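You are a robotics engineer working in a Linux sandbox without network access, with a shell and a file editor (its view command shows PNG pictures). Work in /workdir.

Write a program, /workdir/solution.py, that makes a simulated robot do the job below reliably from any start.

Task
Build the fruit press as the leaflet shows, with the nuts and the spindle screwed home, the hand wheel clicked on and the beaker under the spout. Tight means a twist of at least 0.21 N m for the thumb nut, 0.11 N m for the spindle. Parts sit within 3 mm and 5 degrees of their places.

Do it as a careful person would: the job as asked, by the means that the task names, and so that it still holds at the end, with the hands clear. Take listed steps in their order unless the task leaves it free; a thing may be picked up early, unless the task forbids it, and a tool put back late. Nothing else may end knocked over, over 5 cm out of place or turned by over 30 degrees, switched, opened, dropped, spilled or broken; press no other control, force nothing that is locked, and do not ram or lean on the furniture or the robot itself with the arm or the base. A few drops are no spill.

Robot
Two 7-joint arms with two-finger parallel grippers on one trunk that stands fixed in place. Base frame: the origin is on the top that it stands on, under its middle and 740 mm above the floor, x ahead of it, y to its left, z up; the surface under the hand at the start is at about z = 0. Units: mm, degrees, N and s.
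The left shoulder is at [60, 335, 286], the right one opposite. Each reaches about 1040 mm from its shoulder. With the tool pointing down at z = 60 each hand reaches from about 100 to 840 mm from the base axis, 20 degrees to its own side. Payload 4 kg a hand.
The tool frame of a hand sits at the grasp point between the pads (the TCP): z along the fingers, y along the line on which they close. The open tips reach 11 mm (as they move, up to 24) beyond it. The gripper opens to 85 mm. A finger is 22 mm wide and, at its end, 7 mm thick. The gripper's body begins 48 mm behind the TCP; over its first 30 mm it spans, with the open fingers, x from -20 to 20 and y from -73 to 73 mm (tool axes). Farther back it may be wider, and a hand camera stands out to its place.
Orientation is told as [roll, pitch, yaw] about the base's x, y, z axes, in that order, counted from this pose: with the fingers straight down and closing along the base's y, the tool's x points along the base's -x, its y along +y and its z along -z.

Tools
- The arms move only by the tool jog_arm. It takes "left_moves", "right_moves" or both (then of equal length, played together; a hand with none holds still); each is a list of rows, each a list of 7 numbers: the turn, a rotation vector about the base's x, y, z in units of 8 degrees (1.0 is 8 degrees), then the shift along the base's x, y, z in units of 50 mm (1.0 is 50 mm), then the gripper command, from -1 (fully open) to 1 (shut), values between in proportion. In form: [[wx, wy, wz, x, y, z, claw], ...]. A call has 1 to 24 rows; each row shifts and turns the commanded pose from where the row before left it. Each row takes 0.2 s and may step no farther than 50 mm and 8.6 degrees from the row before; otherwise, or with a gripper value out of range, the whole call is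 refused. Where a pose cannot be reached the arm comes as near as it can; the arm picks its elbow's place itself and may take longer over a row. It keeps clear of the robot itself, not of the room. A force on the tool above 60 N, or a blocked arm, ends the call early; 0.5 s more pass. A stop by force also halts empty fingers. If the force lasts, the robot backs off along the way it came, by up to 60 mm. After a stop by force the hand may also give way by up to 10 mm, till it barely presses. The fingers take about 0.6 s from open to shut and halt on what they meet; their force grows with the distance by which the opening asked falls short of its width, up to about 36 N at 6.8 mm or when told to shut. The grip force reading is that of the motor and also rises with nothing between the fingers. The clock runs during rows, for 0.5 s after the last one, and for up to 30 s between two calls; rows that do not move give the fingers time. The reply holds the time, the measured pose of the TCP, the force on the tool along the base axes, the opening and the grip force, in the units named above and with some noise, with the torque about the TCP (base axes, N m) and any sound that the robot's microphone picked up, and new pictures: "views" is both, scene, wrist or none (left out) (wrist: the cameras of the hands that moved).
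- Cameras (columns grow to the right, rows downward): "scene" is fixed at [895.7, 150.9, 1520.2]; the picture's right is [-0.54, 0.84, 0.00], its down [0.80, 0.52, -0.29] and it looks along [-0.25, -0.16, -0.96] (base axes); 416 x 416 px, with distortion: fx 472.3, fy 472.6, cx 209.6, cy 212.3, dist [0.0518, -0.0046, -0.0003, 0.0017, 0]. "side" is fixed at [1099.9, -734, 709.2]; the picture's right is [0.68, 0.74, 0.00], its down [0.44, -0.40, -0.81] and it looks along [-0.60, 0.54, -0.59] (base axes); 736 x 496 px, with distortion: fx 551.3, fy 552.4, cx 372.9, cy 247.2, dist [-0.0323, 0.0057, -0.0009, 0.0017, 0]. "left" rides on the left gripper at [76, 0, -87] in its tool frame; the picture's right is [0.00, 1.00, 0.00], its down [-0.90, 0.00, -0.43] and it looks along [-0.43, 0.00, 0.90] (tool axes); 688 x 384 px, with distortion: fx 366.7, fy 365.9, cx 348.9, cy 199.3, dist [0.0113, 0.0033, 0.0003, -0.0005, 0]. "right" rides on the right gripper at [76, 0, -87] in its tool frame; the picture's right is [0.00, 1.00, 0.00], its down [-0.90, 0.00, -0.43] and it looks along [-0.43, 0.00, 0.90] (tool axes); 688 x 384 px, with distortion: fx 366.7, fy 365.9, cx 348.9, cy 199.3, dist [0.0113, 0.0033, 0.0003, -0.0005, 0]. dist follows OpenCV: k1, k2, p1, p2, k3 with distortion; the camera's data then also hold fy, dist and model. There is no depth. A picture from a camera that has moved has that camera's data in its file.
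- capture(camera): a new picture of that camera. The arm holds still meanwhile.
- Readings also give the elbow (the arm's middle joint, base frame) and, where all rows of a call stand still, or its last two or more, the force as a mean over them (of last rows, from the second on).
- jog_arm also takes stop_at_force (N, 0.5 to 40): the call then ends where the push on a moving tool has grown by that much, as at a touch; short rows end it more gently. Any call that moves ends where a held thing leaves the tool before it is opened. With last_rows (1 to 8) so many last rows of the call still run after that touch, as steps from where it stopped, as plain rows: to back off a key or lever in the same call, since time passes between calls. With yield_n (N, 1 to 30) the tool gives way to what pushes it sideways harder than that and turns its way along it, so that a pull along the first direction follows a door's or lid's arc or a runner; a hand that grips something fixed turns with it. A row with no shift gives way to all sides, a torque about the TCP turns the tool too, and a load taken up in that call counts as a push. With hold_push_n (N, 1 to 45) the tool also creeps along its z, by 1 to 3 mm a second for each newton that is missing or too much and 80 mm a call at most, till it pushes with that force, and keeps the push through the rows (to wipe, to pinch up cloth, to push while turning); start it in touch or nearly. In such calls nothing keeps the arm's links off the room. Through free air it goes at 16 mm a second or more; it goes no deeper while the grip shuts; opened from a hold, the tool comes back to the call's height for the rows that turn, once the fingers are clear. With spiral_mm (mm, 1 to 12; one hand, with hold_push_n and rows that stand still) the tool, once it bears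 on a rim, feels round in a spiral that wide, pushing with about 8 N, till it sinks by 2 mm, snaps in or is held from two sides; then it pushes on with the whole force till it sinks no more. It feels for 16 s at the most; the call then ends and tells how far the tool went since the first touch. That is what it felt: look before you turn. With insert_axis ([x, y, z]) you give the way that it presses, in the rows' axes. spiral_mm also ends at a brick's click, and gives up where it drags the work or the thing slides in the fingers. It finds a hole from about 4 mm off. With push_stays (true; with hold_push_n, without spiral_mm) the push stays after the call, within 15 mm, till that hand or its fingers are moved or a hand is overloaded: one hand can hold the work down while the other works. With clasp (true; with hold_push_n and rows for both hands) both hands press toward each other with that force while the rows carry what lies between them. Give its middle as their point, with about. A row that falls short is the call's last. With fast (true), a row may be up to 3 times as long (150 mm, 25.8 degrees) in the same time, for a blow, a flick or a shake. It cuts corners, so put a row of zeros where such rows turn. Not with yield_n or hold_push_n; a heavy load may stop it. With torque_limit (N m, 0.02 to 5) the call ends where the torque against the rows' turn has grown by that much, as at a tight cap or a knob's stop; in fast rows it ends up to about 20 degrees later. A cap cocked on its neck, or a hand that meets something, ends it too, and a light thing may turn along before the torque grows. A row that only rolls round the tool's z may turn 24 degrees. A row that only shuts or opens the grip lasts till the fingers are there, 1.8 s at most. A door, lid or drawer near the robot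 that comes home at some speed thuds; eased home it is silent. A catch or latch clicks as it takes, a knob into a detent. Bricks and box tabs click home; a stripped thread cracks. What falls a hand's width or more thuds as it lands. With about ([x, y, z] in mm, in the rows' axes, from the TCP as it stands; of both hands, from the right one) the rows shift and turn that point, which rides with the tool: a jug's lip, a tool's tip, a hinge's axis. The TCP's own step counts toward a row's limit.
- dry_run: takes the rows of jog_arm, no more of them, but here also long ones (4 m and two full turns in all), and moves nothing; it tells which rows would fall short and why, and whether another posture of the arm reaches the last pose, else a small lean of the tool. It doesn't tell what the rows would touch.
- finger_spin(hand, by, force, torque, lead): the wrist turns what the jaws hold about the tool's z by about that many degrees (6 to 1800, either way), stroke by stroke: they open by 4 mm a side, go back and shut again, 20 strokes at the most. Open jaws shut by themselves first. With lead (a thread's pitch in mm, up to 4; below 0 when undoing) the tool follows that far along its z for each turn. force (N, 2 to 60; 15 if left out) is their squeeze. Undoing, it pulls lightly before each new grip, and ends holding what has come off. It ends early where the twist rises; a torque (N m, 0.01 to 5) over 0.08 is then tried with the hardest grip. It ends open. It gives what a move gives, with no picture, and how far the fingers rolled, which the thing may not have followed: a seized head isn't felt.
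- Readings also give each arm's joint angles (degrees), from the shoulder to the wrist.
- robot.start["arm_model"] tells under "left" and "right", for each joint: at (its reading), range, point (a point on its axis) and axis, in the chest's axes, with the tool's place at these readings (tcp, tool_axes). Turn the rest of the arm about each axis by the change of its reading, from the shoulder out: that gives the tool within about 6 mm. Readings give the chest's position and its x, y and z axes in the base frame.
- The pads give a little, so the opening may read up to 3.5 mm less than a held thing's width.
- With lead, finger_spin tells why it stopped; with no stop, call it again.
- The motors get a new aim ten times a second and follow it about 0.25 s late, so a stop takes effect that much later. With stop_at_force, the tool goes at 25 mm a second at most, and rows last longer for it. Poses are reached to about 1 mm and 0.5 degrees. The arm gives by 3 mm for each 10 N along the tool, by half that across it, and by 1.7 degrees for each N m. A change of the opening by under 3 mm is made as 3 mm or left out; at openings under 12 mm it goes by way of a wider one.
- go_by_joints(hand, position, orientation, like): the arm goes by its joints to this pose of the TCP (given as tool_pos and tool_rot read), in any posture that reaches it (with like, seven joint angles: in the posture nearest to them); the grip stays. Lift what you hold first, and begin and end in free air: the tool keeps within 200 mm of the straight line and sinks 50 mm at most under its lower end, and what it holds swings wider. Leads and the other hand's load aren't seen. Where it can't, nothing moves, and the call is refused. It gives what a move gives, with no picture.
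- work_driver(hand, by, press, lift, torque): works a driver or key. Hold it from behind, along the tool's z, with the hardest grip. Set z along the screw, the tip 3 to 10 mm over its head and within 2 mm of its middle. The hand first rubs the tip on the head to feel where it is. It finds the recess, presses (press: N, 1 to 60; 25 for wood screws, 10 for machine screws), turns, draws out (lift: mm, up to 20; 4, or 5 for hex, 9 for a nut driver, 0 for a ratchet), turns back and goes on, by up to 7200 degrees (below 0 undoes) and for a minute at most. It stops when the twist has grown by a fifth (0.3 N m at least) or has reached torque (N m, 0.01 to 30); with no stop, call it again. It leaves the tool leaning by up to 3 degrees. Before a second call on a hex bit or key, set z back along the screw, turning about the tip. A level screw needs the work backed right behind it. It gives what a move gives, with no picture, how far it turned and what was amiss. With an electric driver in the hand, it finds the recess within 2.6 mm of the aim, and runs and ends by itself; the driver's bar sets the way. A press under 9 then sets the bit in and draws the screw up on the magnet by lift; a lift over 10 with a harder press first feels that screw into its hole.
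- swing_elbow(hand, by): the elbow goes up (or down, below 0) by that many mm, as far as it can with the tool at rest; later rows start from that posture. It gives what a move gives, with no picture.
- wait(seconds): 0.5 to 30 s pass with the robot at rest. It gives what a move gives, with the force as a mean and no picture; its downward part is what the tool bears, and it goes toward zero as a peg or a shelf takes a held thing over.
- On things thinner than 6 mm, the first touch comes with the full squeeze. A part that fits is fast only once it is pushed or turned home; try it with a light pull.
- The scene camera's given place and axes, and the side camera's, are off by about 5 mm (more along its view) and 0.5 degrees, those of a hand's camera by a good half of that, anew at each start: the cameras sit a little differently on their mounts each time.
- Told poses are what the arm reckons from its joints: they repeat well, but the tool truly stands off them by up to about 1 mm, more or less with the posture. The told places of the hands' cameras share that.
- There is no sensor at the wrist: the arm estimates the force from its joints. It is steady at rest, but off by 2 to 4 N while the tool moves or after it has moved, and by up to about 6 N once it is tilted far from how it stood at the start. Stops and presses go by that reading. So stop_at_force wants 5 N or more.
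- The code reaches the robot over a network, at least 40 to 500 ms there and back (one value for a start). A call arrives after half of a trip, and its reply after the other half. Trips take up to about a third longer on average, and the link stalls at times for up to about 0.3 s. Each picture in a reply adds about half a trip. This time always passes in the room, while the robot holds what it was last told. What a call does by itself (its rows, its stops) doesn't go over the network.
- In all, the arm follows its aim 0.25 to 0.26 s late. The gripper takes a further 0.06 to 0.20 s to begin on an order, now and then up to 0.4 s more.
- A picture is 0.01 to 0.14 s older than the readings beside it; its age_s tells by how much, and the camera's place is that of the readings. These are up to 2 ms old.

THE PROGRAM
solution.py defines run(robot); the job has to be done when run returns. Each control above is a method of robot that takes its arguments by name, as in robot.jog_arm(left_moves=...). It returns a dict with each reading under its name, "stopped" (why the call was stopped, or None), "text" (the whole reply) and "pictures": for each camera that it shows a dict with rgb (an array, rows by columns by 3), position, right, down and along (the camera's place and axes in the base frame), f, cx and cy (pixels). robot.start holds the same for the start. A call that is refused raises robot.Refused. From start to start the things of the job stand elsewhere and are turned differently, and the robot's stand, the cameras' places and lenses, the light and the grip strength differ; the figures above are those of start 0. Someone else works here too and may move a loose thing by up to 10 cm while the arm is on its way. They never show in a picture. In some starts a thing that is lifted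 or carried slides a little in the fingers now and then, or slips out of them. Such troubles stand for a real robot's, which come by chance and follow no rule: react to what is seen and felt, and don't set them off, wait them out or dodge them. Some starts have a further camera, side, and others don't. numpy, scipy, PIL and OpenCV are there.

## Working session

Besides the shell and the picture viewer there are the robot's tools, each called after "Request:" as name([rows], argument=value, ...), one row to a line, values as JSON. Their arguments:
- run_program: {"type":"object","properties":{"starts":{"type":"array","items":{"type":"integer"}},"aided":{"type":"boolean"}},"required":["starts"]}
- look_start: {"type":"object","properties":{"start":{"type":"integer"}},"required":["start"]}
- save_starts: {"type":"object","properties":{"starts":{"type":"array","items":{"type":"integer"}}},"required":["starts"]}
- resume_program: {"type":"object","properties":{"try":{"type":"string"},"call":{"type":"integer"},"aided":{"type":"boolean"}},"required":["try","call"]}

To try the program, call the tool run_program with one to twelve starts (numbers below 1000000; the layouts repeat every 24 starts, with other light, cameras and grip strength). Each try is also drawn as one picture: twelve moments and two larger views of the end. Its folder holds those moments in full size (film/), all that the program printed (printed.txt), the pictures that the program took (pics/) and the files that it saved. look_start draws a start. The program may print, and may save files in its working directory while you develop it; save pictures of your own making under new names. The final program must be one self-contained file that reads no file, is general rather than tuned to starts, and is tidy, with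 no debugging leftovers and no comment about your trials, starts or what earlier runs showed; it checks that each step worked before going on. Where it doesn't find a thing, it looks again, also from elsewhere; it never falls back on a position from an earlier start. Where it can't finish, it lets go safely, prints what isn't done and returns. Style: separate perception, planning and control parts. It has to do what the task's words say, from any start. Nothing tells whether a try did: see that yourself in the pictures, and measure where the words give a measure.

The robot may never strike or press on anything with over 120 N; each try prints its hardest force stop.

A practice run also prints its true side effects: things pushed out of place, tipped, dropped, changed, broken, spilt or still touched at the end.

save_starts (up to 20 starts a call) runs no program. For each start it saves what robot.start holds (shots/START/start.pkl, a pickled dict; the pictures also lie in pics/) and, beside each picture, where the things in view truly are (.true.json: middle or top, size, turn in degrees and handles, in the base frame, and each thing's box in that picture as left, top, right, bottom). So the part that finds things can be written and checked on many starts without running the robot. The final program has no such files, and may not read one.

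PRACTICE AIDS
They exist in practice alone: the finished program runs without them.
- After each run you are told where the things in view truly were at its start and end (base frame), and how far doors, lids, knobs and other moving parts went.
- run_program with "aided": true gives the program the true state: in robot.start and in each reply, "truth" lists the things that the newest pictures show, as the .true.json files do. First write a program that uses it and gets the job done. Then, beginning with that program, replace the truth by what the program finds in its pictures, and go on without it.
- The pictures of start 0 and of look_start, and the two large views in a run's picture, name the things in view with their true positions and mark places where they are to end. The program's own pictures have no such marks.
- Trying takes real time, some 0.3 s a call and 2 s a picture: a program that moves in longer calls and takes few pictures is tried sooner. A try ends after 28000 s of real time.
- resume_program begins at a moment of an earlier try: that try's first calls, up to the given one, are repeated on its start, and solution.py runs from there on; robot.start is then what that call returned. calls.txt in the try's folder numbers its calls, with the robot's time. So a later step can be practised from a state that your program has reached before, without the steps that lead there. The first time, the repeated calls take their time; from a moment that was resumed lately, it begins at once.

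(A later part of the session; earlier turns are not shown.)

```bash
cd /workdir/dev; cat src/60_job.py
```

```text
# ======================================================================================
# The job: looking, handling, and the leaflet's steps in their order.
# ======================================================================================

class Lookout:
    """Takes the cameras to where they are needed. One arm at a time is out over the table."""

    def __init__(self, link, arms, scene):
        self.link, self.arms, self.scene = link, arms, scene
        self.active = None

    def arms_for(self, point):
        """Both arms, first the one that is better placed to look at a point."""
        return sorted(self.arms, key=lambda arm: norm(arm.limb.shoulder[:2] - point[:2])
                      + 200 * (arm.camera.mount is None))

    def use(self, arm):
        if self.active not in (None, arm):
            self.active.park(obstacles_in(self.scene))
        self.active = arm

    def view_from(self, arms, target, distance, camera_bearing, obliquity):
        """A picture of a point, taken by the first of some arms that can, in a list; none if none can."""
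        obstacles = obstacles_in(self.scene)
        for arm in arms:
            tool = plan_view(arm.limb, np.array(target), distance, camera_bearing, obstacles, 85, obliquity)
            if tool is not None:
                self.use(arm)
                with suppress(OutOfReach):
                    arm.travel(tool, obstacles)
                    arm.asked = 85
                    return [arm.look()]
        return []

    def begin(self):
        """Takes both hands out of the way, and finds the press and the leaflet."""
        pictures = self.link.readings["pictures"]
        views = [Camera().view(pictures[camera]) for camera in ("scene", "side") if camera in pictures]
        for arm in self.arms:
            arm.sail([arm.limb.raised(arm.stance, 400)])
            arm.park(obstacles_in(self.scene))
        views.append(self.link.view("scene"))
        self.scene.find(views[-1:], self.scene.base)
        for place in ([550, y, 0] for y in (0, 300, -300, 600, -600)):
            if self.scene.base.lost:
                self.scene.find(self.view_from(self.arms_for(place), place, 560, 0, 0), self.scene.base)
        if self.scene.base.lost:
            raise Failure("the base of the press is not to be found")
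        self.scene.find_leaflet(views)

    def calibrate(self, arm):
        """Measures how an arm's camera sits, by looking at one thing from all sides."""
        if arm.camera.mount is not None:
            return
        scene, base = self.scene, self.scene.base
        hoops = [hoop for hoop in scene.known() if "hoop" in hoop.name and not (hoop.host or hoop.fallen)]
        thing = min([base] + hoops, key=lambda thing: abs(norm((thing.middle - arm.limb.shoulder)[:2]) - 450)
                    - 80 * (thing is base))
        target = moved(thing.pose, [0, 0, min(thing.shape.middle[2], PLATE_TOP)])
        distance, outward = 330 if thing is base else 230, bearing(target - arm.limb.shoulder)
        viewpoints = [(0, 1.5, 0)] + [(side, 1, 25) for side in (45, 135, -135, -45)]
        views = [view for side, scale, obliquity in viewpoints
                 for view in self.view_from([arm], target, distance * scale, outward + side, obliquity)]
        found = calibrate(views, thing, scene.known(thing))
        if found is None:
            scene.lose(thing)
            raise Trouble(f"the {thing.name} is not where it was")
        arm.camera.mount = found[0]
        scene.shove(thing, found[1] @ inverse(thing.pose))

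    def survey(self):
        """Looks over the table round the press, from more and more places, for the things that stand on it."""
        scene, views = self.scene, []
        for x, y, side in ((50, -280, 0), (50, 280, 0), (150, 0, 0), (-60, 380, 90), (-60, -380, -90), (-120, 0, 0)):
            target = moved(scene.base.pose, [x, y, 0])
            views += self.view_from(self.arms_for(target), target, 560, heading(scene.base.pose) + side, 0)
            if len(views) >= 2:
                scene.track_leaflet(views)
                scene.check(views)
                for thing in scene.lost_standing():
                    scene.find(views, thing)
                if not scene.lost_standing():
                    return

    def tour(self, place):
        """Pictures of a place from four sides."""
        arm, points = self.arms_for(place)[0], obstacles_in(self.scene).points
        self.calibrate(arm)
        tallest = points[(norm(points[:, :2] - place[:2], axis=1) < 70) & (points[:, 2] < 300), 2].max(initial=50)
        target = np.r_[place[:2], 0.6 * tallest]
        views = [view for side in (-140, -60, 60, 140)
                 for view in self.view_from([arm], target, 400, bearing(target - arm.limb.shoulder) + side, 30)]
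        self.scene.track_leaflet(views)
        return views

    def seek(self, thing, place):
        """Looks round a place for a lost thing, and for whatever it may have knocked over."""
        scene, views = self.scene, self.tour(place)
        if len(views) < 2:
            return
        scene.hunt(views, thing, place)
        if not thing.lost and norm(thing.middle[:2] - place[:2]) > 90:
            scene.lose(thing)
            place = thing.middle
            views = self.tour(place)
            scene.hunt(views, thing, place)
        for other in scene.check(views, thing) + scene.check_staves(views, thing):
            scene.hunt(views, other, other.middle)

    def search(self, thing):
        """Looks for a lost thing where it was; if that has been done in vain, all over the table."""
        if thing.sought:
            self.survey()
            for place in search_places(self.scene.ground, thing.middle):
                if thing.lost:
                    self.seek(thing, place)
            if thing.lost:
                raise Failure(f"the {thing.name} is not to be found")
        elif self.scene.colours[thing.name]:
            self.seek(thing, thing.middle)
        else:
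            self.survey()
        thing.sought = True


class Handling:
    """Carries out one transfer with one arm, checking each stage."""

    def __init__(self, arm, scene, plan):
        self.arm, self.scene, self.plan = arm, scene, plan
        self.part, self.grasp, self.seat = plan.part, plan.grasp, plan.seat
        self.kind = KINDS[self.part.name]
        self.under_way = False      # from when the part is taken until it has been looked at in its seat
        self.placed = False

    @property
    def holds(self):
        return bool(self.arm.load) and self.arm.opening > max(self.grasp.width - 4, 0.8)

    def backed_off(self, pose, distance):
        """The tool's pose at some distance from its grasp on the part at a pose."""
        stance = self.arm.limb.stance(pose @ shift(*distance * self.grasp.back) @ self.grasp.tool)
        return pose_of(self.arm.limb.raised(stance))

    def lose(self, thing):
        self.scene.lose(thing)
        raise Trouble(f"the {thing.name} is not where it should be")

    def spot(self, sway):
        """Places the part anew before it is taken."""
        view, part, scene = self.arm.look(), self.part, self.scene
        if not scene.track(view, part.host or part, sway):
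            self.lose(part.host or part)
        spread = 0.7, sway, 0.3, 0.3, 0.3, bool(self.kind.period)
        if part.host and not scene.refine(view, part, centre_frame(part), spread, 0.3):
            self.lose(part)

    def approach(self):
        """Brings the open fingers to both sides of the part. Returns the pose from which they went in."""
        arm, part, grasp = self.arm, self.part, self.grasp
        part.pose = self.plan.pick
        arm.asked = min(grasp.width + grasp.spare + 20, 85)
        arm.travel(self.backed_off(part.pose, self.kind.look), obstacles_in(self.scene))
        self.spot(5)
        offset, rotation = step_between(self.plan.pick, part.pose)
        if norm(offset) > 15 or norm(rotation) > 15:
            raise Trouble(f"the {part.name} has been moved")
        arm.asked = grasp.width + grasp.spare
        distance = depth_in_hand(part, grasp) + 11
        arm.move(self.backed_off(part.pose, distance))
        self.spot(2)
        outside, goal = self.backed_off(part.pose, distance), part.pose @ grasp.tool
        arm.settle(outside, 1.2)
        if arm.feel(goal, 9, 5) and norm((arm.tool - goal)[:3, 3]) > 3.5:
            self.back_out(outside)
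        return outside

    def back_out(self, outside):
        arm = self.arm
        arm.limb.shunned.append(self.part.pose @ self.grasp.tool)
        arm.load, self.under_way = None, False
        self.scene.lose(self.part)
        arm.grip(self.grasp.width + self.grasp.spare)
        arm.move(outside, 10)
        raise Trouble(f"the {self.part.name} did not come along with the fingers")

    def fetch(self):
        """Takes the part and lifts it free."""
        arm, part, grasp = self.arm, self.part, self.grasp
        outside, way = self.approach(), way_out(part, obstacles_in(self.scene, part))
        if part.host is self.scene.base and self.seat.thread:
            self.unscrew()
        arm.grip(0)
        debug("grip", part.name, arm.opening)
        if abs(arm.opening - grasp.width) > 3.5:
            self.back_out(outside)
        arm.load = part.at(inverse(arm.tool) @ part.pose)
        arm.load.pose[1, 3] = inverse(grasp.tool)[1, 3]
        part.host, part.built, self.under_way = None, None, True
        if arm.feel(shift(*way) @ arm.aim, 20, 5):
            self.back_out(outside)

    def unscrew(self):
        """Takes the part off the thread on which it has been left."""
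        height = self.arm.tool[2, 3]
        for _ in range(3):
            self.arm.spin(-1800, self.seat.pitch, 1.5 * self.seat.torque)
            if self.arm.opening < self.grasp.width + 3:
                break
        self.part.pose = shift(z=self.arm.tool[2, 3] - height) @ self.part.pose

    def sight(self, doubt):
        """Places the held part in the hand, and the thing that it is to go into."""
        arm, part, host = self.arm, self.part, self.plan.host
        view = arm.look()
        part.pose = view.hand.pose @ arm.load.pose
        frame = view.hand.pose.copy()
        frame[:3, 3] = moved(part.pose, self.grasp.point)
        seen = any(self.scene.refine(view, part, frame, np.multiply(self.grasp.play, [scale, 1] * 3), need, swings)
                   for scale, need, swings in ((doubt, 0.45, [0]), (3, 0.3, both_ways(12, 24, 36))))
        arm.load.pose = inverse(view.hand.pose) @ part.pose
        if not seen and host is self.scene.base:
            arm.limb.shunned.append(arm.aim)
            raise Trouble(f"the {part.name} is not held as it should be")
        if host and not any(self.scene.track(view, host, sway) for sway in (1.5, 6)) and host is self.scene.base:
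            self.lose(host)

    def insert(self):
        """Brings the held part to its seat, or to where its thread or catch begins."""
        arm, plan, seat = self.arm, self.plan, self.seat
        stop = seat.thread + 3 * seat.clicks
        allowed = min(3.5, (seat.entry - stop) * 0.6) if seat.entry else 3.5

        def tool_at(height, aside=0.0):
            return plan.target(height, aside) @ inverse(arm.load.pose)

        def short():
            return (arm.tool @ arm.load.pose)[2, 3] - plan.target(stop)[2, 3]

        for attempt in range(4):
            arm.travel(tool_at(seat.hover, seat.aside), obstacles_in(self.scene, self.part))
            self.sight(1 + min(attempt, 1))
            obstacles = obstacles_in(self.scene, self.part)
            if obstacles.room_along(arm.limb, tool_at(0), arm.opening, way_in(plan.host, seat)) < -1:
                raise Trouble(f"the {seat.name} has shifted in the fingers")
            arm.sail([arm.stance_of(tool_at(height, seat.aside)) for height in (seat.hover - 4, seat.entry + 5)], 25)
            if not plan.host:
                arm.feel(tool_at(-20), 7, 2.5)
                return
            if seat.aside and arm.feel(tool_at(5), 8, 4):
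                arm.move(tool_at(seat.hover, seat.aside + 6), 8)
                continue
            arm.settle(tool_at(seat.entry + 5))
            if seat.entry > stop + 25:
                arm.feel(tool_at(stop + 6), 9, 5)
            arm.feel(tool_at(stop - 3), 7, 2)
            debug("touched", round(short(), 1))
            if short() > 1.5:
                arm.feel(tool_at(stop - 9), 13, 2.5)
                debug("pushed", round(short(), 1))
            if short() > allowed and attempt and seat.entry:
                arm.grope(3, 12)
                debug("groped", round(short(), 1))
            if short() <= allowed:
                return
            arm.rise(max(seat.entry + 8 - stop - short(), 8), 8)
            arm.move(tool_at(seat.entry + 8, seat.aside), 8)
        raise Trouble(f"the {seat.name} does not go into its place")

    def screw(self):
        """Screws the held part home, and then tight."""
        arm, seat = self.arm, self.seat
        needed = seat.thread / seat.pitch * 360
        arm.load, self.part.pose = None, self.plan.target(seat.thread)
        turned, jams = 0.0, 0
        while turned < needed + 1500 and jams < 3:
            rolled, risen = arm.spin(1800 if turned else 480, seat.pitch, 0.3)
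            turned += max(rolled, 1)
            if risen and turned > needed - 600:
                arm.spin(40, seat.pitch, seat.torque)
                return
            jams += risen
            if turned < 600:
                centred = self.plan.target(seat.thread - turned / 360 * seat.pitch) @ self.grasp.tool
                arm.sail([np.r_[centred[:3, 3], 0, 0, arm.stance[5]]], 5)
        raise Trouble(f"the {seat.name} does not screw home")

    def click(self):
        """Presses the held part on until its catch is heard to take, or it withstands a light pull."""
        arm = self.arm
        arm.link.heard = ""
        for force in (30, 38):
            arm.feel(shift(z=-0.8 * force) @ arm.tool, force, 3)
            arm.note_push()
            arm.move(arm.tool, 5)
            if "snap" in arm.link.heard or "click" in arm.link.heard:
                return
        if not arm.feel(shift(z=14) @ arm.aim, 9, 1):
            raise Trouble(f"the {self.seat.name} does not click on")

    def release(self):
        """Opens the fingers and draws them back."""
        arm = self.arm
        arm.load = None
        arm.grip(self.grasp.width + self.grasp.spare)
        arm.move(self.backed_off(arm.aim @ inverse(self.grasp.tool), max(self.seat.entry, 35)), 15)

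    def confirm(self):
        """Looks whether the part sits in its seat. One that has been laid down has to be looked for anew."""
        part, seat, scene = self.part, self.seat, self.scene
        home = self.plan.target()
        part.pose, part.host, part.lift, self.under_way = home, self.plan.host, seat.hover, False
        if part.fallen:
            scene.lose(part)
            return
        self.arm.sail([self.arm.limb.stance(self.backed_off(home, max(self.kind.look, seat.entry)))])
        spread = 2, 2, 2, 1.5, 1.5, 1.5 * bool(self.kind.period)
        seen = scene.refine(self.arm.look(), part, centre_frame(part), spread, 0.45)
        offset, rotation = step_between(*(pose @ shift(*part.shape.middle) for pose in (home, part.pose)))
        debug("seated", part.name, seen, offset.round(1), rotation.round(1))
        if not (seen or seat.thread or seat.clicks) or norm(offset * [1, 1, 0.6]) > 4 or norm(rotation) > 4.5:
            self.lose(part)
        part.pose = home
        if part.host is scene.base:
            part.built = scene.open_steps()[0]

    def deliver(self):
        """Puts the held part into its seat, unless it is there already, and lets go of it."""
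        self.under_way = True
        if not self.placed:
            self.insert()
            if self.seat.thread:
                self.screw()
            if self.seat.clicks:
                self.click()
            self.placed = True
        self.release()
        self.confirm()

    def abandon(self):
        """Lets go of a part that is no longer in hand, or lowers one that is until it rests."""
        arm = self.arm
        if self.holds:
            arm.feel(shift(z=-arm.aim[2, 3]) @ arm.aim, 7, 5)
        if arm.load:
            self.part.pose = arm.tool @ arm.load.pose
        self.scene.lose(self.part)
        self.under_way = False
        self.release()


class Job:
    ACTIONS = 24    # that one step of the leaflet may take

    def __init__(self, robot):
        link = Link(robot)
        self.scene = Scene()
        self.arms = {arm.limb: arm for arm in (Arm(link, "left"), Arm(link, "right"))}
        self.lookout = Lookout(link, list(self.arms.values()), self.scene)
        self.handling = None
        self.shortfalls = Counter()     # of each arm, since the last transfer that went well

    @property
    def busy(self):
        return bool(self.handling) and self.handling.under_way

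    def next_plan(self):
        """An arm that keeps falling short leaves the next transfer to the other, if that one can do it."""
        able = tuple(limb for limb in self.arms if self.shortfalls[limb] < 3)
        for limbs in dict.fromkeys([able, tuple(self.arms)]):
            plan = limbs and Strategy(self.scene, limbs).next_transfer()
            if plan:
                return plan
        name = self.scene.open_steps()[0].name
        for part in [part for part in self.scene.parts() if part.name == name and not part.built][:1]:
            self.scene.lose(part.host or part)
        raise Trouble(f"no arm can take the {name} to its place")

    def transfer(self):
        plan = self.next_plan()
        arm = self.arms[plan.limb]
        self.lookout.calibrate(arm)
        self.lookout.use(arm)
        try:
            if isinstance(plan, Drag):
                debug("DRAG", plan.part.name, arm.side, round(plan.cost, 2), plan.way)
                self.drag(arm, plan)
            else:
                debug("PLAN", plan.part.name, arm.side, round(plan.cost, 2), plan.grasp.width, round(plan.grasp.cost, 2), plan.host and plan.host.name)
                self.handling = Handling(arm, self.scene, plan)
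                self.handling.fetch()
                self.handling.deliver()
        except OutOfReach:
            self.shortfalls[plan.limb] += 1
            raise
        self.shortfalls.clear()

    def drag(self, arm, plan):
        """Pulls a part into the open, where it then has to be looked for."""
        arm.asked = 0
        arm.travel(shift(z=40) @ plan.tool, obstacles_in(self.scene))
        self.scene.lose(plan.part)
        if arm.feel(shift(z=-6) @ plan.tool, 6, 4):
            plan.part.pose = shift(*plan.way) @ plan.part.pose
            arm.drag(plan.way, 9)
        arm.rise(40, 15)

    def empty_hand(self):
        """After a trouble: puts down the part if it is still held, and takes it for lost if it is not."""
        handling = self.handling
        handling.arm.hold(3)
        plan = handling.holds and Strategy(self.scene, self.arms).putting_down(handling.plan, handling.arm.load)
        if plan:
            self.handling = Handling(handling.arm, self.scene, plan)
        if plan or handling.placed:
            self.handling.deliver()
        else:
            handling.abandon()

    def advance(self):
        """Does the one thing that is most pressing."""
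        if self.busy:
            self.empty_hand()
        elif self.scene.missing():
            self.lookout.search(self.scene.missing())
        else:
            self.transfer()

    def build(self):
        self.lookout.begin()
        actions = Counter()
        while self.scene.open_steps():
            step = self.scene.open_steps()[0]
            actions[step] += 1
            if actions[step] > self.ACTIONS:
                raise Failure(f"the {step.name} could not be put in its place")
            try:
                self.advance()
            except (Trouble, ValueError) as trouble:
                print(f"Trying again, as {trouble}.")

    def leave(self):
        """Ends with both hands empty and clear of everything."""
        for attempt in range(5):
            try:
                if self.busy and attempt < 2:
                    self.empty_hand()
                if self.busy:
                    self.handling.abandon()
                self.lookout.use(None)
                return
            except Trouble as trouble:
                print(f"Trying again, as {trouble}.")

    def run(self):
        try:
            self.build()
        except Exception as reason:     # whatever it is, the hands must not be left as they are
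            print(f"Giving up, as {reason}.")
        self.leave()
        undone = [seat.name for seat in self.scene.open_steps()]
        print("Not fitted: " + ", ".join(undone) + "." if undone else "The press is built.")


def run(robot):
    Job(robot).run()
```

```bash
cd /workdir/dev; cat src/20_kit.py; cat t71.py; cat lib.py
```

```text
# ======================================================================================
# The kit: the shapes of the parts and of the hand, and where the leaflet puts each part.
# A part's frame lies in the middle of its underside, z up. The base's x points to the spout.
# ======================================================================================

PLATE_TOP, SLOT_RADIUS, TENON = 90.0, 51.0, 14.0
ROD_OFFSET, ROD_TOP, STUD_TOP, BEAM_TOP = 102.0, 215.0, 246.0, 235.0
TONGUE_TOP = 12.0


def base_shape():
    slots = [bore(spun(oblong(45.3, 56.7, -12.7, 12.7), 45 * k), 88.5, 89.5) for k in range(8)]
    solids = [
        prism("enamel", oblong(-69.9, 69.9, -119.7, 119.7), 3, 8.5),
        prism("enamel", oblong(69.9, 137.8, -35.7, 35.7), 3, 8.5),
        prism("enamel", disc(78.1, sides=48), 68, 88, [bore(disc(74, sides=48), 76, 88)]),
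        prism("enamel", oblong(76, 101, -11, 11), 66, 82, [bore(oblong(70, 101, -7, 7), 74, 82)]),
        prism("enamel", disc(64.2, sides=48), 74, 88.5),
        prism("steel", disc(64.2, sides=48), 88.5, 89.5, slots),
    ]
    for y in (-ROD_OFFSET, ROD_OFFSET):
        post = oblong(-17, 17, y - 13.4, y + 13.4)
        solids += [
            Solid("enamel", (oblong(-55.5, 55.5, y - 13.4, y + 13.4), 8.5), (post, 52)),
            prism("enamel", post, 52, 87),
            prism("enamel", oblong(-14, 14, 0.8 * y - 8, 0.8 * y + 8), 60, 78),
            prism("steel", disc(7.95, 0, y), 87, ROD_TOP - 0.5),
            prism("steel", disc(3.9, 0, y, 16), ROD_TOP - 0.5, STUD_TOP - 2),
        ]
    return Shape(*solids)


def stave_shape():
    """A stave's round face looks along its x."""
    def section(radius):
        ys = np.linspace(-15.8, 15.8, 7)
        return np.vstack([np.c_[np.sqrt(radius ** 2 - ys ** 2) - SLOT_RADIUS, ys], [[-8.1, 15.8], [-8.1, -15.8]]])
    return Shape(prism("wood", oblong(-5, 5, -11.8, 11.8), 0, TENON),
                 prism("wood", section(58.9), TENON, 34), prism("wood", section(55.9), 34, 78),
                 Solid("wood", (section(52.9), 78), (section(52.9), 99.8), (section(51), 101.8)))


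def hoop_shape(material, inner, outer, height):
    ring = prism(material, disc(outer, sides=48), 0, height, [bore(disc(inner, sides=48), 0, height)])
    lug = oblong(outer - 1, outer + 20.4, -5.6, 5.6)
    return Shape(ring, *(prism(material, spun(lug, angle), 0.5, 14.7) for angle in (0, 180)))


def knob(material, radius, bottom, top, bevel, x=0.0, y=0.0, sides=24):
    """A round body with a bevelled upper rim."""
    return Solid(material, *((disc(r, x, y, sides), z) for r, z in
                             ((radius, bottom), (radius, top - bevel), (radius - bevel, top))))


def wheel_shape():
    lobes = [knob("black", 10.9, 18.8, 29, 2.4, *spun(np.array([17.9, 0]), 60 * k), 18) for k in range(6)]
    return Shape(prism("black", disc(12), 0, 18.8), knob("black", 25.4, 18.8, 29, 2.4), *lobes)


BASE = base_shape()
STAVE = stave_shape()
BLACK_HOOP = hoop_shape("black", 56.9, 61.3, 15.2)
BRASS_HOOP = hoop_shape("brass", 54.1, 58.2, 15.9)
PLUNGER = Shape(knob("wood", 41.8, 0, 14.6, 2, sides=36), prism("wood", disc(13), 14.6, 94.5),
                knob("steel", 13.7, 94.5, 102, 1.2))
BEAM = Shape(prism("red", oblong(-15.8, 15.8, -116.7, 116.7), 0.3, 19.7,
                   [bore(disc(8.3), 0.3, 19.7)] + [bore(disc(4.4, 0, y, 16), 0.3, 19.7) for y in (-102, 102)]))
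NUT = Shape(prism("brass", disc(8.5), 0, 13.6), knob("brass", 14.55, 13.6, 24, 1.6))
SPINDLE = Shape(prism("steel", disc(7.3), 0.5, 43), knob("steel", 13.85, 43, 69.2, 1.2),
                knob("steel", 5, 69.2, 83.3, 1.5, sides=16))
WHEEL = wheel_shape()
BEAKER = Shape(Solid("brass", (disc(20.5), 0), (disc(23.7), 47.3),
                     holes=[Solid(None, (disc(19), 3), (disc(21.9), 47.3))]))
RACK = Shape(prism("pale", oblong(-45, 45, -105, 105), 0, 19,
                   [bore(oblong(x - 6, x + 6, -105, 105), 6, 19) for x in (-28, 28)]))
BLOCK = Shape(prism("pale", oblong(-30, 30, -30, 30), 0, 47.3, [bore(disc(8.5), 4.3, 47.3)]))
LEAFLET = Shape(Solid("paper", (oblong(-4, 0, -211, 211), 4.5), (oblong(-153.5, -149.5, -211, 211), 263)),
                prism("paper", oblong(-193, -4, -211, 211), 0, 4))
SHOULDERS = {"left": (60, 335), "right": (60, -335)}
ROBOT = Shape(prism("robot", disc(55), 0, 45), prism("robot", disc(48), 45, 150),
              prism("robot", disc(28, -5), 150, 900),
              *(prism("robot", disc(58, *place), 0, 350) for place in SHOULDERS.values()))


def tip_reach(opening):
    """How far the finger tips reach beyond the tool's frame."""
    return 24.5 - 13.5 * (opening / 85) ** 2


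@lru_cache(maxsize=None)
def hand_shape(opening):
    """The gripper with its camera and wrist, in the tool's frame."""
    half, tip = opening / 2, tip_reach(opening)
    solids = [
        prism("hand", oblong(-20, 20, -42, 42), -100, -48),
        prism("hand", disc(38, sides=12), -150, -100),
        prism("hand", oblong(-55, -20, -17, 17), -120, -80),
        prism("hand", oblong(-45, 88, -50, 50), -215, -150),
        prism("hand", disc(48, sides=12), -350, -215),
        prism("camera", oblong(30, 96, -45, 45), -150, -79),
    ]
    for side in (-1, 1):
        def across(x, inner, outer):
            return oblong(-x, x, *sorted([side * inner, side * outer]))
        knuckle = max(62.0, half + 31)
        solids += [
            Solid("hand", (across(11, half, half + 13), tip - 38), (across(11, half, half + 7), tip)),
            Solid("hand", (across(20, 12, knuckle), -66), (across(20, half + 2, half + 33), tip - 46),
                  (across(14, half + 6, half + 15), tip - 32)),
            Solid("hand", (across(20, 12, 42), -82), (across(20, 12, knuckle), -66)),
        ]
    return Shape(*solids)


FINGERS_DOWN = np.diag([1.0, -1.0, -1.0, 1.0])
CAMERA_IN_TOOL = shift(76, 0, -86) @ turn(y=-25.5) @ turn(z=90)


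@dataclass(frozen=True, eq=False)
class Grasp:
    tool: np.ndarray        # the tool's pose in the part's frame
    point: tuple            # where the pads press, in the part's frame
    width: float
    spare: float            # how much wider the fingers stand before and after
    cost: float
    play: tuple             # how far the part may lie off, in the six freedoms of the tool
    back: np.ndarray        # the way by which the hand comes and goes, in the part's frame


def grasps(point, bearings, width, bite, spare, leans=(0,), cost=0.0, play=(1.5, 0.4, 2.5, 0.3, 0.6, 0.0), back=UP):
    """Grasps from above with the tips reaching `bite` past a point, leaning about the closing line."""
    return [Grasp(shift(*point) @ turn(z=angle) @ turn(y=lean) @ FINGERS_DOWN @ shift(z=bite - tip_reach(width)),
                  point, width, spare, cost + abs(lean) / 15, play, unit(back))
            for angle, lean in product(bearings, leans)]


def both_ways(*leans):
    return (0, *leans, *(-lean for lean in leans))


@dataclass(frozen=True)
class Handle:
    """A straight stretch of a part by which it can be pinched however it lies."""
    start: tuple
    end: tuple
    width: float
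    across: tuple = None    # the line on which the fingers close; None if the stretch is round


def shaft(bottom, top, width):
    return Handle((0, 0, bottom), (0, 0, top), width)


@dataclass(frozen=True, eq=False)
class Kind:
    shape: Shape
    period: float           # the turn after which it looks the same; 0 if it is round
    grasps: list = ()       # by which it is brought to its place
    handles: list = ()
    tilts: tuple = (0,)     # the turns about its y under which it lies still on the table
    topples: tuple = ()     # further tilts at which it may be let go, each with the one that it falls to
    look: float = 70.0      # how far back from the grasp the hand looks at it
    reversible: bool = False    # whether it is the same upside down


def hoop_kind(shape, wall, thickness):
    lug = wall + thickness / 2
    rim = [turn(z=angle)[:3, 0] for angle in (45, 90, 135, 225, 270, 315)]
    return Kind(shape, 180, grasps((-lug - 14.7, 0, 10), (0,), 12, 6, 14, (-6, -12), play=(2, 0.4, 3, 0.5, 4, 0.6)),
                [Handle((side * (lug + 4), 0, 7.6), (side * (lug + 20), 0, 7.6), 12, (0, 1, 0)) for side in (-1, 1)]
                + [Handle(out * wall + UP, out * wall + 14 * UP, thickness, out) for out in rim],
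                look=130, reversible=True)


STAVE_PLAY = 4, 0.4, 2.5, 0.4, 4, 0.6
KINDS = {
    "base": Kind(BASE, 360),
    "rack": Kind(RACK, 360),
    "block": Kind(BLOCK, 90),
    "stave": Kind(STAVE, 360, grasps((-3, 0, 92), (90, -90), 10, 10, 10, both_ways(6, 12, 16), 0, STAVE_PLAY)
                  + grasps((-3.5, 0, 91), (0, 180), 32, 9, 7, both_ways(10, 20, 30, 38), 1, STAVE_PLAY),
                  [Handle((-2, 0, 18), (-4, 0, 99), 32, (0, 1, 0)), Handle((-3.1, 0, 80), (-3.1, 0, 99), 10, (1, 0, 0)),
                   Handle((-1.6, 0, 36), (-1.6, 0, 76), 13, (1, 0, 0))], (94, -90), look=65),
    "black hoop": hoop_kind(BLACK_HOOP, 59.1, 4.4),
    "brass hoop": hoop_kind(BRASS_HOOP, 56.2, 4.1),
    "plunger": Kind(PLUNGER, 0, grasps((0, 0, 88), (0,), 26, 10, 12, both_ways(10, 20, 30)),
                    [shaft(25, 100, 26)], (0, 108)),
    "beam": Kind(BEAM, 180, grasps((0, 0, 12), (90,), 32, 6, 14, both_ways(8, 16, 24), play=(3, 0.4, 2.5, 0.3, 2, 0.5)),
                 [Handle((0, -70, 10), (0, 70, 10), 32, (1, 0, 0))]
                 + [Handle((x, -70, 10), (x, 70, 10), 19.5, (0, 0, 1)) for x in (-11, 11)],
                 topples=((45, 0), (-45, 0)), look=150, reversible=True),
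    "nut": Kind(NUT, 0, grasps((0, 0, 18), (0,), 29.5, 12, 12), [shaft(14, 23, 29.5)], (0, 66, 90, 180)),
    "spindle": Kind(SPINDLE, 0, grasps((0, 0, 56), (0,), 28, 8, 12), [shaft(44, 68, 28), shaft(70, 82, 10)], (83, 90)),
    "wheel": Kind(WHEEL, 60, grasps((0, 0, 22), (0,), 57.5, 13, 14, play=(1.5, 0.4, 2.5, 0.3, 0.6, 2)),
                  [shaft(19, 27.5, 57.5), shaft(0.5, 18, 24)], (0, 48, 180), ((78, 48),)),
    "beaker": Kind(BEAKER, 0, grasps((4, 0, 37), (0,), 45, 10, 12, (13, 17, 21, 25), back=(0.7, 0, 1)),
                   [shaft(12, 42, 44)], (0, 86, 180)),
}


@dataclass(frozen=True, eq=False)
class Seat:
    name: str               # of the part that belongs there
    pose: np.ndarray        # in the frame of its host
    entry: float            # how far above the seat the part first meets its host
    hover: float            # and how far above it the part is checked before it goes down
    period: float = 0.0     # the turn after which it takes the part as well, if that is not the part's own
    aside: float = 0.0      # from how far along the host's x it is slid in
    pitch: float = 0.0      # of its thread
    thread: float = 0.0     # the length that is screwed in
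    torque: float = 0.0     # asked for at the end, in N m
    clicks: bool = False


HOLDERS = {"rack": [Seat("stave", shift(x, y, 6), 13, 32, 180) for x in (-28, 28) for y in (-78, -26, 26, 78)],
           "block": [Seat("spindle", shift(z=4.3), 43, 55)]}
STEPS = [
    *(Seat("stave", turn(z=45 * k) @ shift(SLOT_RADIUS, 0, PLATE_TOP - TENON), TENON, 114)
      for k in (6, 2, 0, 4, 1, 7, 3, 5)),
    Seat("black hoop", shift(z=110), 70, 100),
    Seat("brass hoop", shift(z=154), 26, 55),
    Seat("plunger", shift(z=PLATE_TOP), 90, 115),
    Seat("beam", shift(z=ROD_TOP), 31, 65),
    *(Seat("nut", shift(0, y, BEAM_TOP), 11, 45, pitch=1.25, thread=7.5, torque=0.7)
      for y in (-ROD_OFFSET, ROD_OFFSET)),
    Seat("spindle", shift(z=BEAM_TOP - 43), 43, 75, pitch=1.5, thread=9, torque=0.4),
    Seat("wheel", shift(z=BEAM_TOP + 26) @ turn(z=30), 15, 60, clicks=True),
    Seat("beaker", shift(107, 0, TONGUE_TOP), 0, 25, aside=24),
]
from lib import *
for d in sorted(glob.glob('/workdir/runs/01[68]_*')+glob.glob('/workdir/runs/020_*')):
    R=Run(d.split('/')[-1]); best={}
    for i,r in enumerate(R.records):
        if r['things'][0][0]=='beam' and r['views'][0][3] is not None and len(r['views'])==1 and r['support']>.4:
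            k=r['views'][0][0]
            if k not in best or r['support']>R.records[best[k]]['support']: best[k]=i
    out=[]
    for k,i in best.items():
        V,T,O,fr,sp,mo=R.rec(i); t=carried(mo,T); o=Outline(V[0],t,O,4)
        off,tr=o.matches(np.zeros(len(o.points)),.8); rate=o.rates(t[0].pose)[:,:3]
        a=(unit(rate)[:,1])**2
        out.append('#%d %.2f/%.2f(%d)'%(i,tr.sum()/o.weights.sum(),tr@a/max(o.weights@a,1e-6),o.weights@a))
    print(d[-11:],' '.join(out[:9]),flush=True)
import glob,json,pickle,sys,time,re,os
import builtins
for _f in sorted(glob.glob('/workdir/dev/src/[0-9]*.py')): exec(compile(open(_f).read(),_f,'exec'))
def debug(*a): print(*a)
np.set_printoptions(suppress=True,precision=2,linewidth=170)
def picture(f):
    f=f[:-4] if f.endswith('.png') else f
    p=json.load(open(f+'.json')); p['rgb']=cv2.imread(f+'.png')[...,::-1].copy(); return p
def load(f,mount=np.eye(4),opening=85):
    v=View(picture(f),mount)
    if 'left' in f or 'right' in f: v.hand=Thing('hand',hand_shape(opening),v.told@inverse(CAMERA_IN_TOOL))
    return v
def truth(folder):
    T={}
    for f in glob.glob(folder+'/000_*.true.json'):
        d=json.load(open(f)); d=d if isinstance(d,list) else d.get('things',d)
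        for t in d: T[(t['name'],tuple(t['centre']))]=t
    return list(T.values())
def wire(v,things,scale=2,box=None):
    """picture with the outlines that ray casting predicts"""
    h,w=v.rgb.shape[:2]; x0,y0,x1,y1=box or (0,0,w,h)
    U,V=np.meshgrid(np.arange(x0*scale,x1*scale),np.arange(y0*scale,y1*scale))
    px=np.c_[(U.ravel()+.5)/scale-.5,(V.ravel()+.5)/scale-.5]
    out=[v.cast(things,px[i:i+100000]) for i in range(0,len(px),100000)]
    d,n,m=(np.concatenate(x) for x in zip(*out)); d=d.reshape(U.shape); n=n.reshape(*U.shape,3); m=m.reshape(U.shape)
    e=np.zeros(U.shape,bool)
    e[:,1:]|=(m[:,1:]!=m[:,:-1])|((n[:,1:]*n[:,:-1]).sum(2)<.88)|(np.abs(d[:,1:]-d[:,:-1])>5)
    e[1:]|=(m[1:]!=m[:-1])|((n[1:]*n[:-1]).sum(2)<.88)|(np.abs(d[1:]-d[:-1])>5)
    im=cv2.resize(v.rgb[y0:y1,x0:x1,::-1],None,fx=scale,fy=scale,interpolation=cv2.INTER_CUBIC).clip(0,255).astype(np.uint8)
    im[e&((U+V)%4<2)]=(0,255,0)
    return im
def hcat(ims):
    h=max(i.shape[0] for i in ims)
    return np.hstack([np.pad(i,((0,h-i.shape[0]),(0,4),(0,0))) for i in ims])
def vcat(ims):
    w=max(i.shape[1] for i in ims)
    return np.vstack([np.pad(i,((0,4),(0,w-i.shape[1]),(0,0))) for i in ims])
M21=nudge([-0.06,3.4,3.26,0.09,-0.25,0.11])
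P21=shift(504,252.07)@turn(z=9.5)
def truth_things(items):
    out=[]
    for t in items:
        n,(x,y,z),a=t['name'],t['centre'],t.get('yaw',0) or 0
        if n=='fruit press base': out.append(Thing('base',BASE,shift(x,y)@turn(z=a-90)@shift(-28.5)))
        elif n=='stave': out.append(Thing('stave',STAVE,shift(x,y,z-51)@turn(z=a+90)))
        elif n=='cross beam': out.append(Thing('beam',BEAM,shift(x,y,z-10)@turn(z=a+90)))
        elif n=='black hoop': out.append(Thing(n,BLACK_HOOP,shift(x,y,z-8)@turn(z=a-90)))
        elif n=='brass hoop': out.append(Thing(n,BRASS_HOOP,shift(x,y,z-8)@turn(z=a-90)))
        elif n=='plunger': out.append(Thing(n,PLUNGER,shift(x,y,z-51)))
        elif n=='thumb nut': out.append(Thing('nut',NUT,shift(x,y,z-12)))
        elif n=='juice beaker': out.append(Thing('beaker',BEAKER,shift(x,y,z-24)))
    st=[t for t in out if t.name=='stave']
    if len(st)==8:
        c=np.mean([t.pose[:3,3] for t in st],0); out.append(Thing('rack',RACK,shift(c[0],c[1])@turn(z=heading(st[0].pose))))
    return out
def dots(o,scale=2,box=None,im=None):
    v=o.view; h,w=v.rgb.shape[:2]
    if im is None: im=cv2.resize(v.rgb[...,::-1],None,fx=scale,fy=scale,interpolation=cv2.INTER_CUBIC).clip(0,255).astype(np.uint8)
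    if len(o.points):
        off,tr=o.matches(np.zeros(len(o.points)),.8)
        for p,t in zip(o.pixels,tr/o.weights.clip(1e-6)):
            cv2.circle(im,tuple(int(round(x)) for x in (p+.5)*scale-.5),1,(0,255,0) if t>.4 else (255,0,255),-1)
    if box=='auto' and len(o.points):
        a=np.maximum(o.pixels.min(0)-15,0)*scale; b=(o.pixels.max(0)+15)*scale; im=im[int(a[1]):int(b[1]),int(a[0]):int(b[0])]
    return im
def pstr(T): return '(%.2f %.2f %.2f | %.2f %.2f %.2f)'%(*T[:3,3],*Rotation.from_matrix(T[:3,:3]).as_euler('xyz',degrees=True))
from scipy.spatial import cKDTree
def dimfit(make,p0,views,poses,others=None,sig=(1,1,1,.2,.2,.3),psig=3,rounds=4,first=(4,4,1,0,0,3),show=True):
    """fits the dimensions p0 (dict) of make(p) with a loose pose per view"""
    names=list(p0); p=np.array([p0[k] for k in names],float); start=p.copy()
    mk=lambda p: make(type('P',(),dict(zip(names,p))))
    lines=lambda sh:[np.vstack(x) for x in zip(*(s.lines() for s in sh.solids))]
    poses=[P.copy() for P in poses]; others=others or [[]]*len(views); sig=np.array(sig,float)
    sh=mk(p)
    if first is not None:
        for i,v in enumerate(views): poses[i]=fit([v],[Thing('x',sh,poses[i])],others[i],poses[i]@shift(*sh.middle),first).motion@poses[i]
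    pri=np.zeros((len(views),6))
    for rd in range(rounds):
        sh=mk(p); S,E=lines(sh); L=norm(E-S,axis=1); cnt=np.where(L>8.6,np.round(L/2.5),1).astype(int)
        line=np.repeat(np.arange(len(S)),cnt); share=np.concatenate([(np.arange(n)+.5)/n for n in cnt])[:,None]
        pts=S[line]*(1-share)+E[line]*share; tree=cKDTree(pts); D=[]
        for k in range(len(p)):
            q=p.copy(); q[k]+=.01; S2,E2=lines(mk(q)); D.append(((S2[line]*(1-share)+E2[line]*share)-pts)/.01)
        D=np.array(D); n=len(p)+6*len(views); J=[]; O=[]
        for i,v in enumerate(views):
            o=Outline(v,[Thing('x',sh,poses[i])],others[i],8); fr=poses[i]@shift(*sh.middle); r=o.rates(fr)
            idx=tree.query(moved(inverse(poses[i]),o.points))[1]
            j=np.zeros((len(idx),n)); j[:,:len(p)]=np.einsum('knd,nd->nk',D[:,idx],r[:,:3]); j[:,len(p)+6*i:len(p)+6*i+6]=r*sig
            J.append(j); O.append(o)
        x=np.zeros(n)
        for blur in ((3,2.5,2,1.5) if rd==0 else (2,1.5,1.2,1)) if rd<2 else (1.2,1,.8,.8):
            A=np.diag(np.r_[np.full(len(p),1/psig**2),np.ones(n-len(p))]); b=np.r_[(start-p)/psig**2,-pri.ravel()]; sup=0;ext=0
            for o,j in zip(O,J):
                off,t=o.matches(j@x,blur); A=A+j.T@(j*t[:,None]); b=b+j.T@(off*t); sup+=t.sum(); ext+=o.weights.sum()
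            x=np.linalg.solve(A,b)
        p=p+x[:len(p)]; d=x[len(p):].reshape(-1,6); pri+=d
        for i in range(len(views)):
            poses[i]=poses[i]@shift(*sh.middle)@nudge(d[i]*sig)@shift(*-sh.middle)
    sd=np.sqrt(np.diag(np.linalg.inv(A)))
    print('support %.2f'%(sup/ext),' '.join('%s=%.2f(%.2f)'%z for z in zip(names,p,sd)))
    if show:
        for P in poses: print('  ',pstr(P))
    return mk(p),poses
class Run:
    def __init__(s,name):
        s.dir=glob.glob(f'/workdir/runs/{name}*')[0]; d=pickle.load(open(s.dir+'/dump.pkl','rb')); s.records=d['records']; s.states=d['states']
        s.files=sorted(glob.glob(s.dir+'/pics/*[te].json')); s.files=[f for f in s.files if 'true' not in f]
        s.pos=np.array([json.load(open(f))['position'] for f in s.files]); s.mount=None; s.shots='/workdir/shots/%d/pics'%(int(s.dir.split('start')[-1])%24)
        s.views={v[0]:v for r in s.records for v in r['views']}
    def file(s,n): return s.files[norm(s.pos-s.views[n][1][:3,3],axis=1).argmin()][:-5]
    def view(s,n):
        _,told,pose,hand=s.views[n]; f=s.file(n); v=View(picture(f)); v.rgb*=s.gain(f.split('_')[-1]); v.pose=pose if s.mount is None else told@s.mount; v.number=n
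        if hand: v.hand=Thing('hand',hand_shape(round(hand[1])),hand[0])
        return v
    def gain(s,cam):
        G=s.__dict__.setdefault('gains',{})
        if cam not in G:
            c=Camera()
            for f in sorted(glob.glob(s.dir+f'/pics/*_{cam}.png'))[:6]: c.view(picture(f))
            G[cam]=np.exp(-np.median(c.casts,0)).astype(np.float32) if c.casts and not os.environ.get('NOWB') else 1
        return G[cam]
    def rec(s,i):
        r=s.records[i]; un=lambda L:[Thing(n,globals()[sh],p) for n,sh,p in L]
        return [s.view(v[0]) for v in r['views']],un(r['things']),un(r['others']),r['frame'],r['spread'],r['motion']
    def find(s,name): return [i for i,r in enumerate(s.records) if r['things'][0][0]==name and r['views'][0][3] is not None and r['views'][0][0]>13]
def crop(v,thing,scale=3,pad=14,overlay=None):
    px=v.project(moved(thing.pose,thing.shape.corners)); h,w=v.rgb.shape[:2]
    x0,y0=np.clip(px.min(0)-pad,0,[w-8,h-8]).astype(int); x1,y1=np.clip(px.max(0)+pad,8,[w,h]).astype(int)
    return wire(v,overlay,scale,(x0,y0,x1,y1)) if overlay else cv2.resize(v.rgb[y0:y1,x0:x1,::-1],None,fx=scale,fy=scale,interpolation=cv2.INTER_CUBIC).clip(0,255).astype(np.uint8)
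def recal(R):
    ids=[i for i in R.find('base') if len(R.records[i]['things'])==1 and R.records[i]['spread'][0]==6]
    V=[R.rec(i)[0][0] for i in ids]; _,T,O,*_=R.rec(ids[0]); b=T[0]; b.pose[2,3]=0
    R.mount,b.pose=calibrate(V,b,O); R.base=b; return R
def table_views(Rs,name,shape,period=0,maxn=14,first=(5,5,0,0,0,6),until=None):
    """all views that show a thing still on the table"""
    out=[]
    for R in Rs:
        seen=set(); tr=[t for t in truth_things(truth(R.shots)) if t.name==name]
        for i,r in enumerate(R.records):
            n=r['views'][0][0]
            if n in seen or n<14 or r['views'][0][3] is None: continue
            seen.add(n); V,T,O,fr,sp,mo=R.rec(i); v=V[0]
            for t in T+O:
                if t.name==name and abs(t.pose[2,3])<4:
                    P=t.pose.copy(); P[2,3]=0; P=shift(*P[:3,3])@turn(z=heading(P))
                    if tr: P=min(tr,key=lambda q:norm(q.pose[:3,3]-P[:3,3])).pose
                    th=Thing(name,shape,P)
                    if v.shows(moved(P,shape.corners)).mean()>.6:
                        oth=[o for o in T+O if o is not t]
                        f=fit([v],[th],oth,centre_frame(th),first if period else first[:3]+(0,0,0))
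                        if f.support>.4: out.append((norm(v.pose[:3,3]-P[:3,3]),f.extent,v,f.motion@P,oth))
    out.sort(key=lambda o:-o[1]); return [o[2:] for o in out[:maxn]]
def show(views,shape,fn,n=5,scale=3,name='x'):
    ims=[]
    for v,P,O in views[:n]:
        t=Thing(name,shape,P); o=Outline(v,[t],O,4); ims.append(dots(o,scale,'auto'))
    cv2.imwrite('/workdir/tmp/'+fn,hcat(ims))
def drops(name):
    R=Run(name); D=pickle.load(open(R.dir+'/drops.pkl','rb')); TR=pickle.load(open(R.dir+'/dump.pkl','rb'))['truth']
    for d in D:
        for v in d['views']: R.views[v[0]]=v
        d['V']=[R.view(v[0]) for v in d['views']]
        for v in d['V']: v.doubt=0
        d['K']=[Thing(n,globals()[sh],p) for n,sh,p in d['known']]
        d['truth']=[t for v in d['views'] for t in TR.get(v[0],[])]
    return R,D
def state(run,call):
    R=Run(run); s=R.states[call]; S=Scene(); T=S.things
    for t,(n,p,h,l,lost,sought,b) in zip(T,s['things']):
        t.pose,t.host,t.lift,t.lost,t.sought,t.built=p,None if h is None else T[h],l,lost,sought,None if b is None else STEPS[b]
    S.fixtures=[Thing('leaflet',LEAFLET,p) for p in s['fixtures']]; S.ground=list(s['ground'].astype(float))
    S.colours.update({k:[c.astype(np.float32) for c in v] for k,v in s['colours'].items()})
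    limbs=[Limb([60,335*k,286]) for k in (1,-1)]
    for l,a in zip(limbs,s['arms']): l.shunned=list(a[5])
    return R,S,limbs
def lastviews(R,call,n=2,overlay=None,scale=1):
    ns=sorted(k for k in R.views if k<=call)[-n:]
    return [wire(R.view(k),overlay,scale) if overlay else R.view(k).rgb[...,::-1].astype(np.uint8) for k in ns]
def huntviews(R,i,overlay=False):
    h=pickle.load(open(R.dir+'/dump.pkl','rb'))['hunts'][i]
    for v in h['views']: R.views[v[0]]=v
    V=[R.view(v[0]) for v in h['views']]
    part=Thing(h['part'][0],globals()[h['part'][1]],h['result'][1])
    return h,V,part
def pplan(p):
    return p and f"{p.part.name}@{p.part.middle.round()} {'L' if p.limb.shoulder[1]>0 else 'R'} cost {p.cost:.1f} w{p.grasp.width} -> {p.host and p.host.name} {p.target()[:3,3].round()} tilt {angle_between(p.target()[:3,2],UP):.0f}"
def topmap(S,extra=(),size=900,spots=()):
    im=np.full((size,size,3),255,np.uint8); k=size/1300
    P=lambda p:(int((650-p[1])*k),int((1000-p[0])*k))
    g=np.array(S.ground); h=g[ConvexHull(g).vertices]; cv2.polylines(im,[np.array([P(p) for p in h])],True,(200,200,200),1)
    for t in list(S.known())+list(extra):
        for s in t.shape.solids:
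            c=moved(t.pose,s.rings.reshape(-1,3)); hull=cv2.convexHull(np.array([P(p) for p in c]))
            cv2.polylines(im,[hull],True,(0,0,255) if t in extra else (0,140,0) if t.fallen else (0,0,0),1)
    for y in (335,-335): cv2.circle(im,P((60,y)),6,(255,0,0),-1)
    for p in spots: cv2.circle(im,P(p),4,(255,0,255),-1)
    return im[:int(1050*k)]
```

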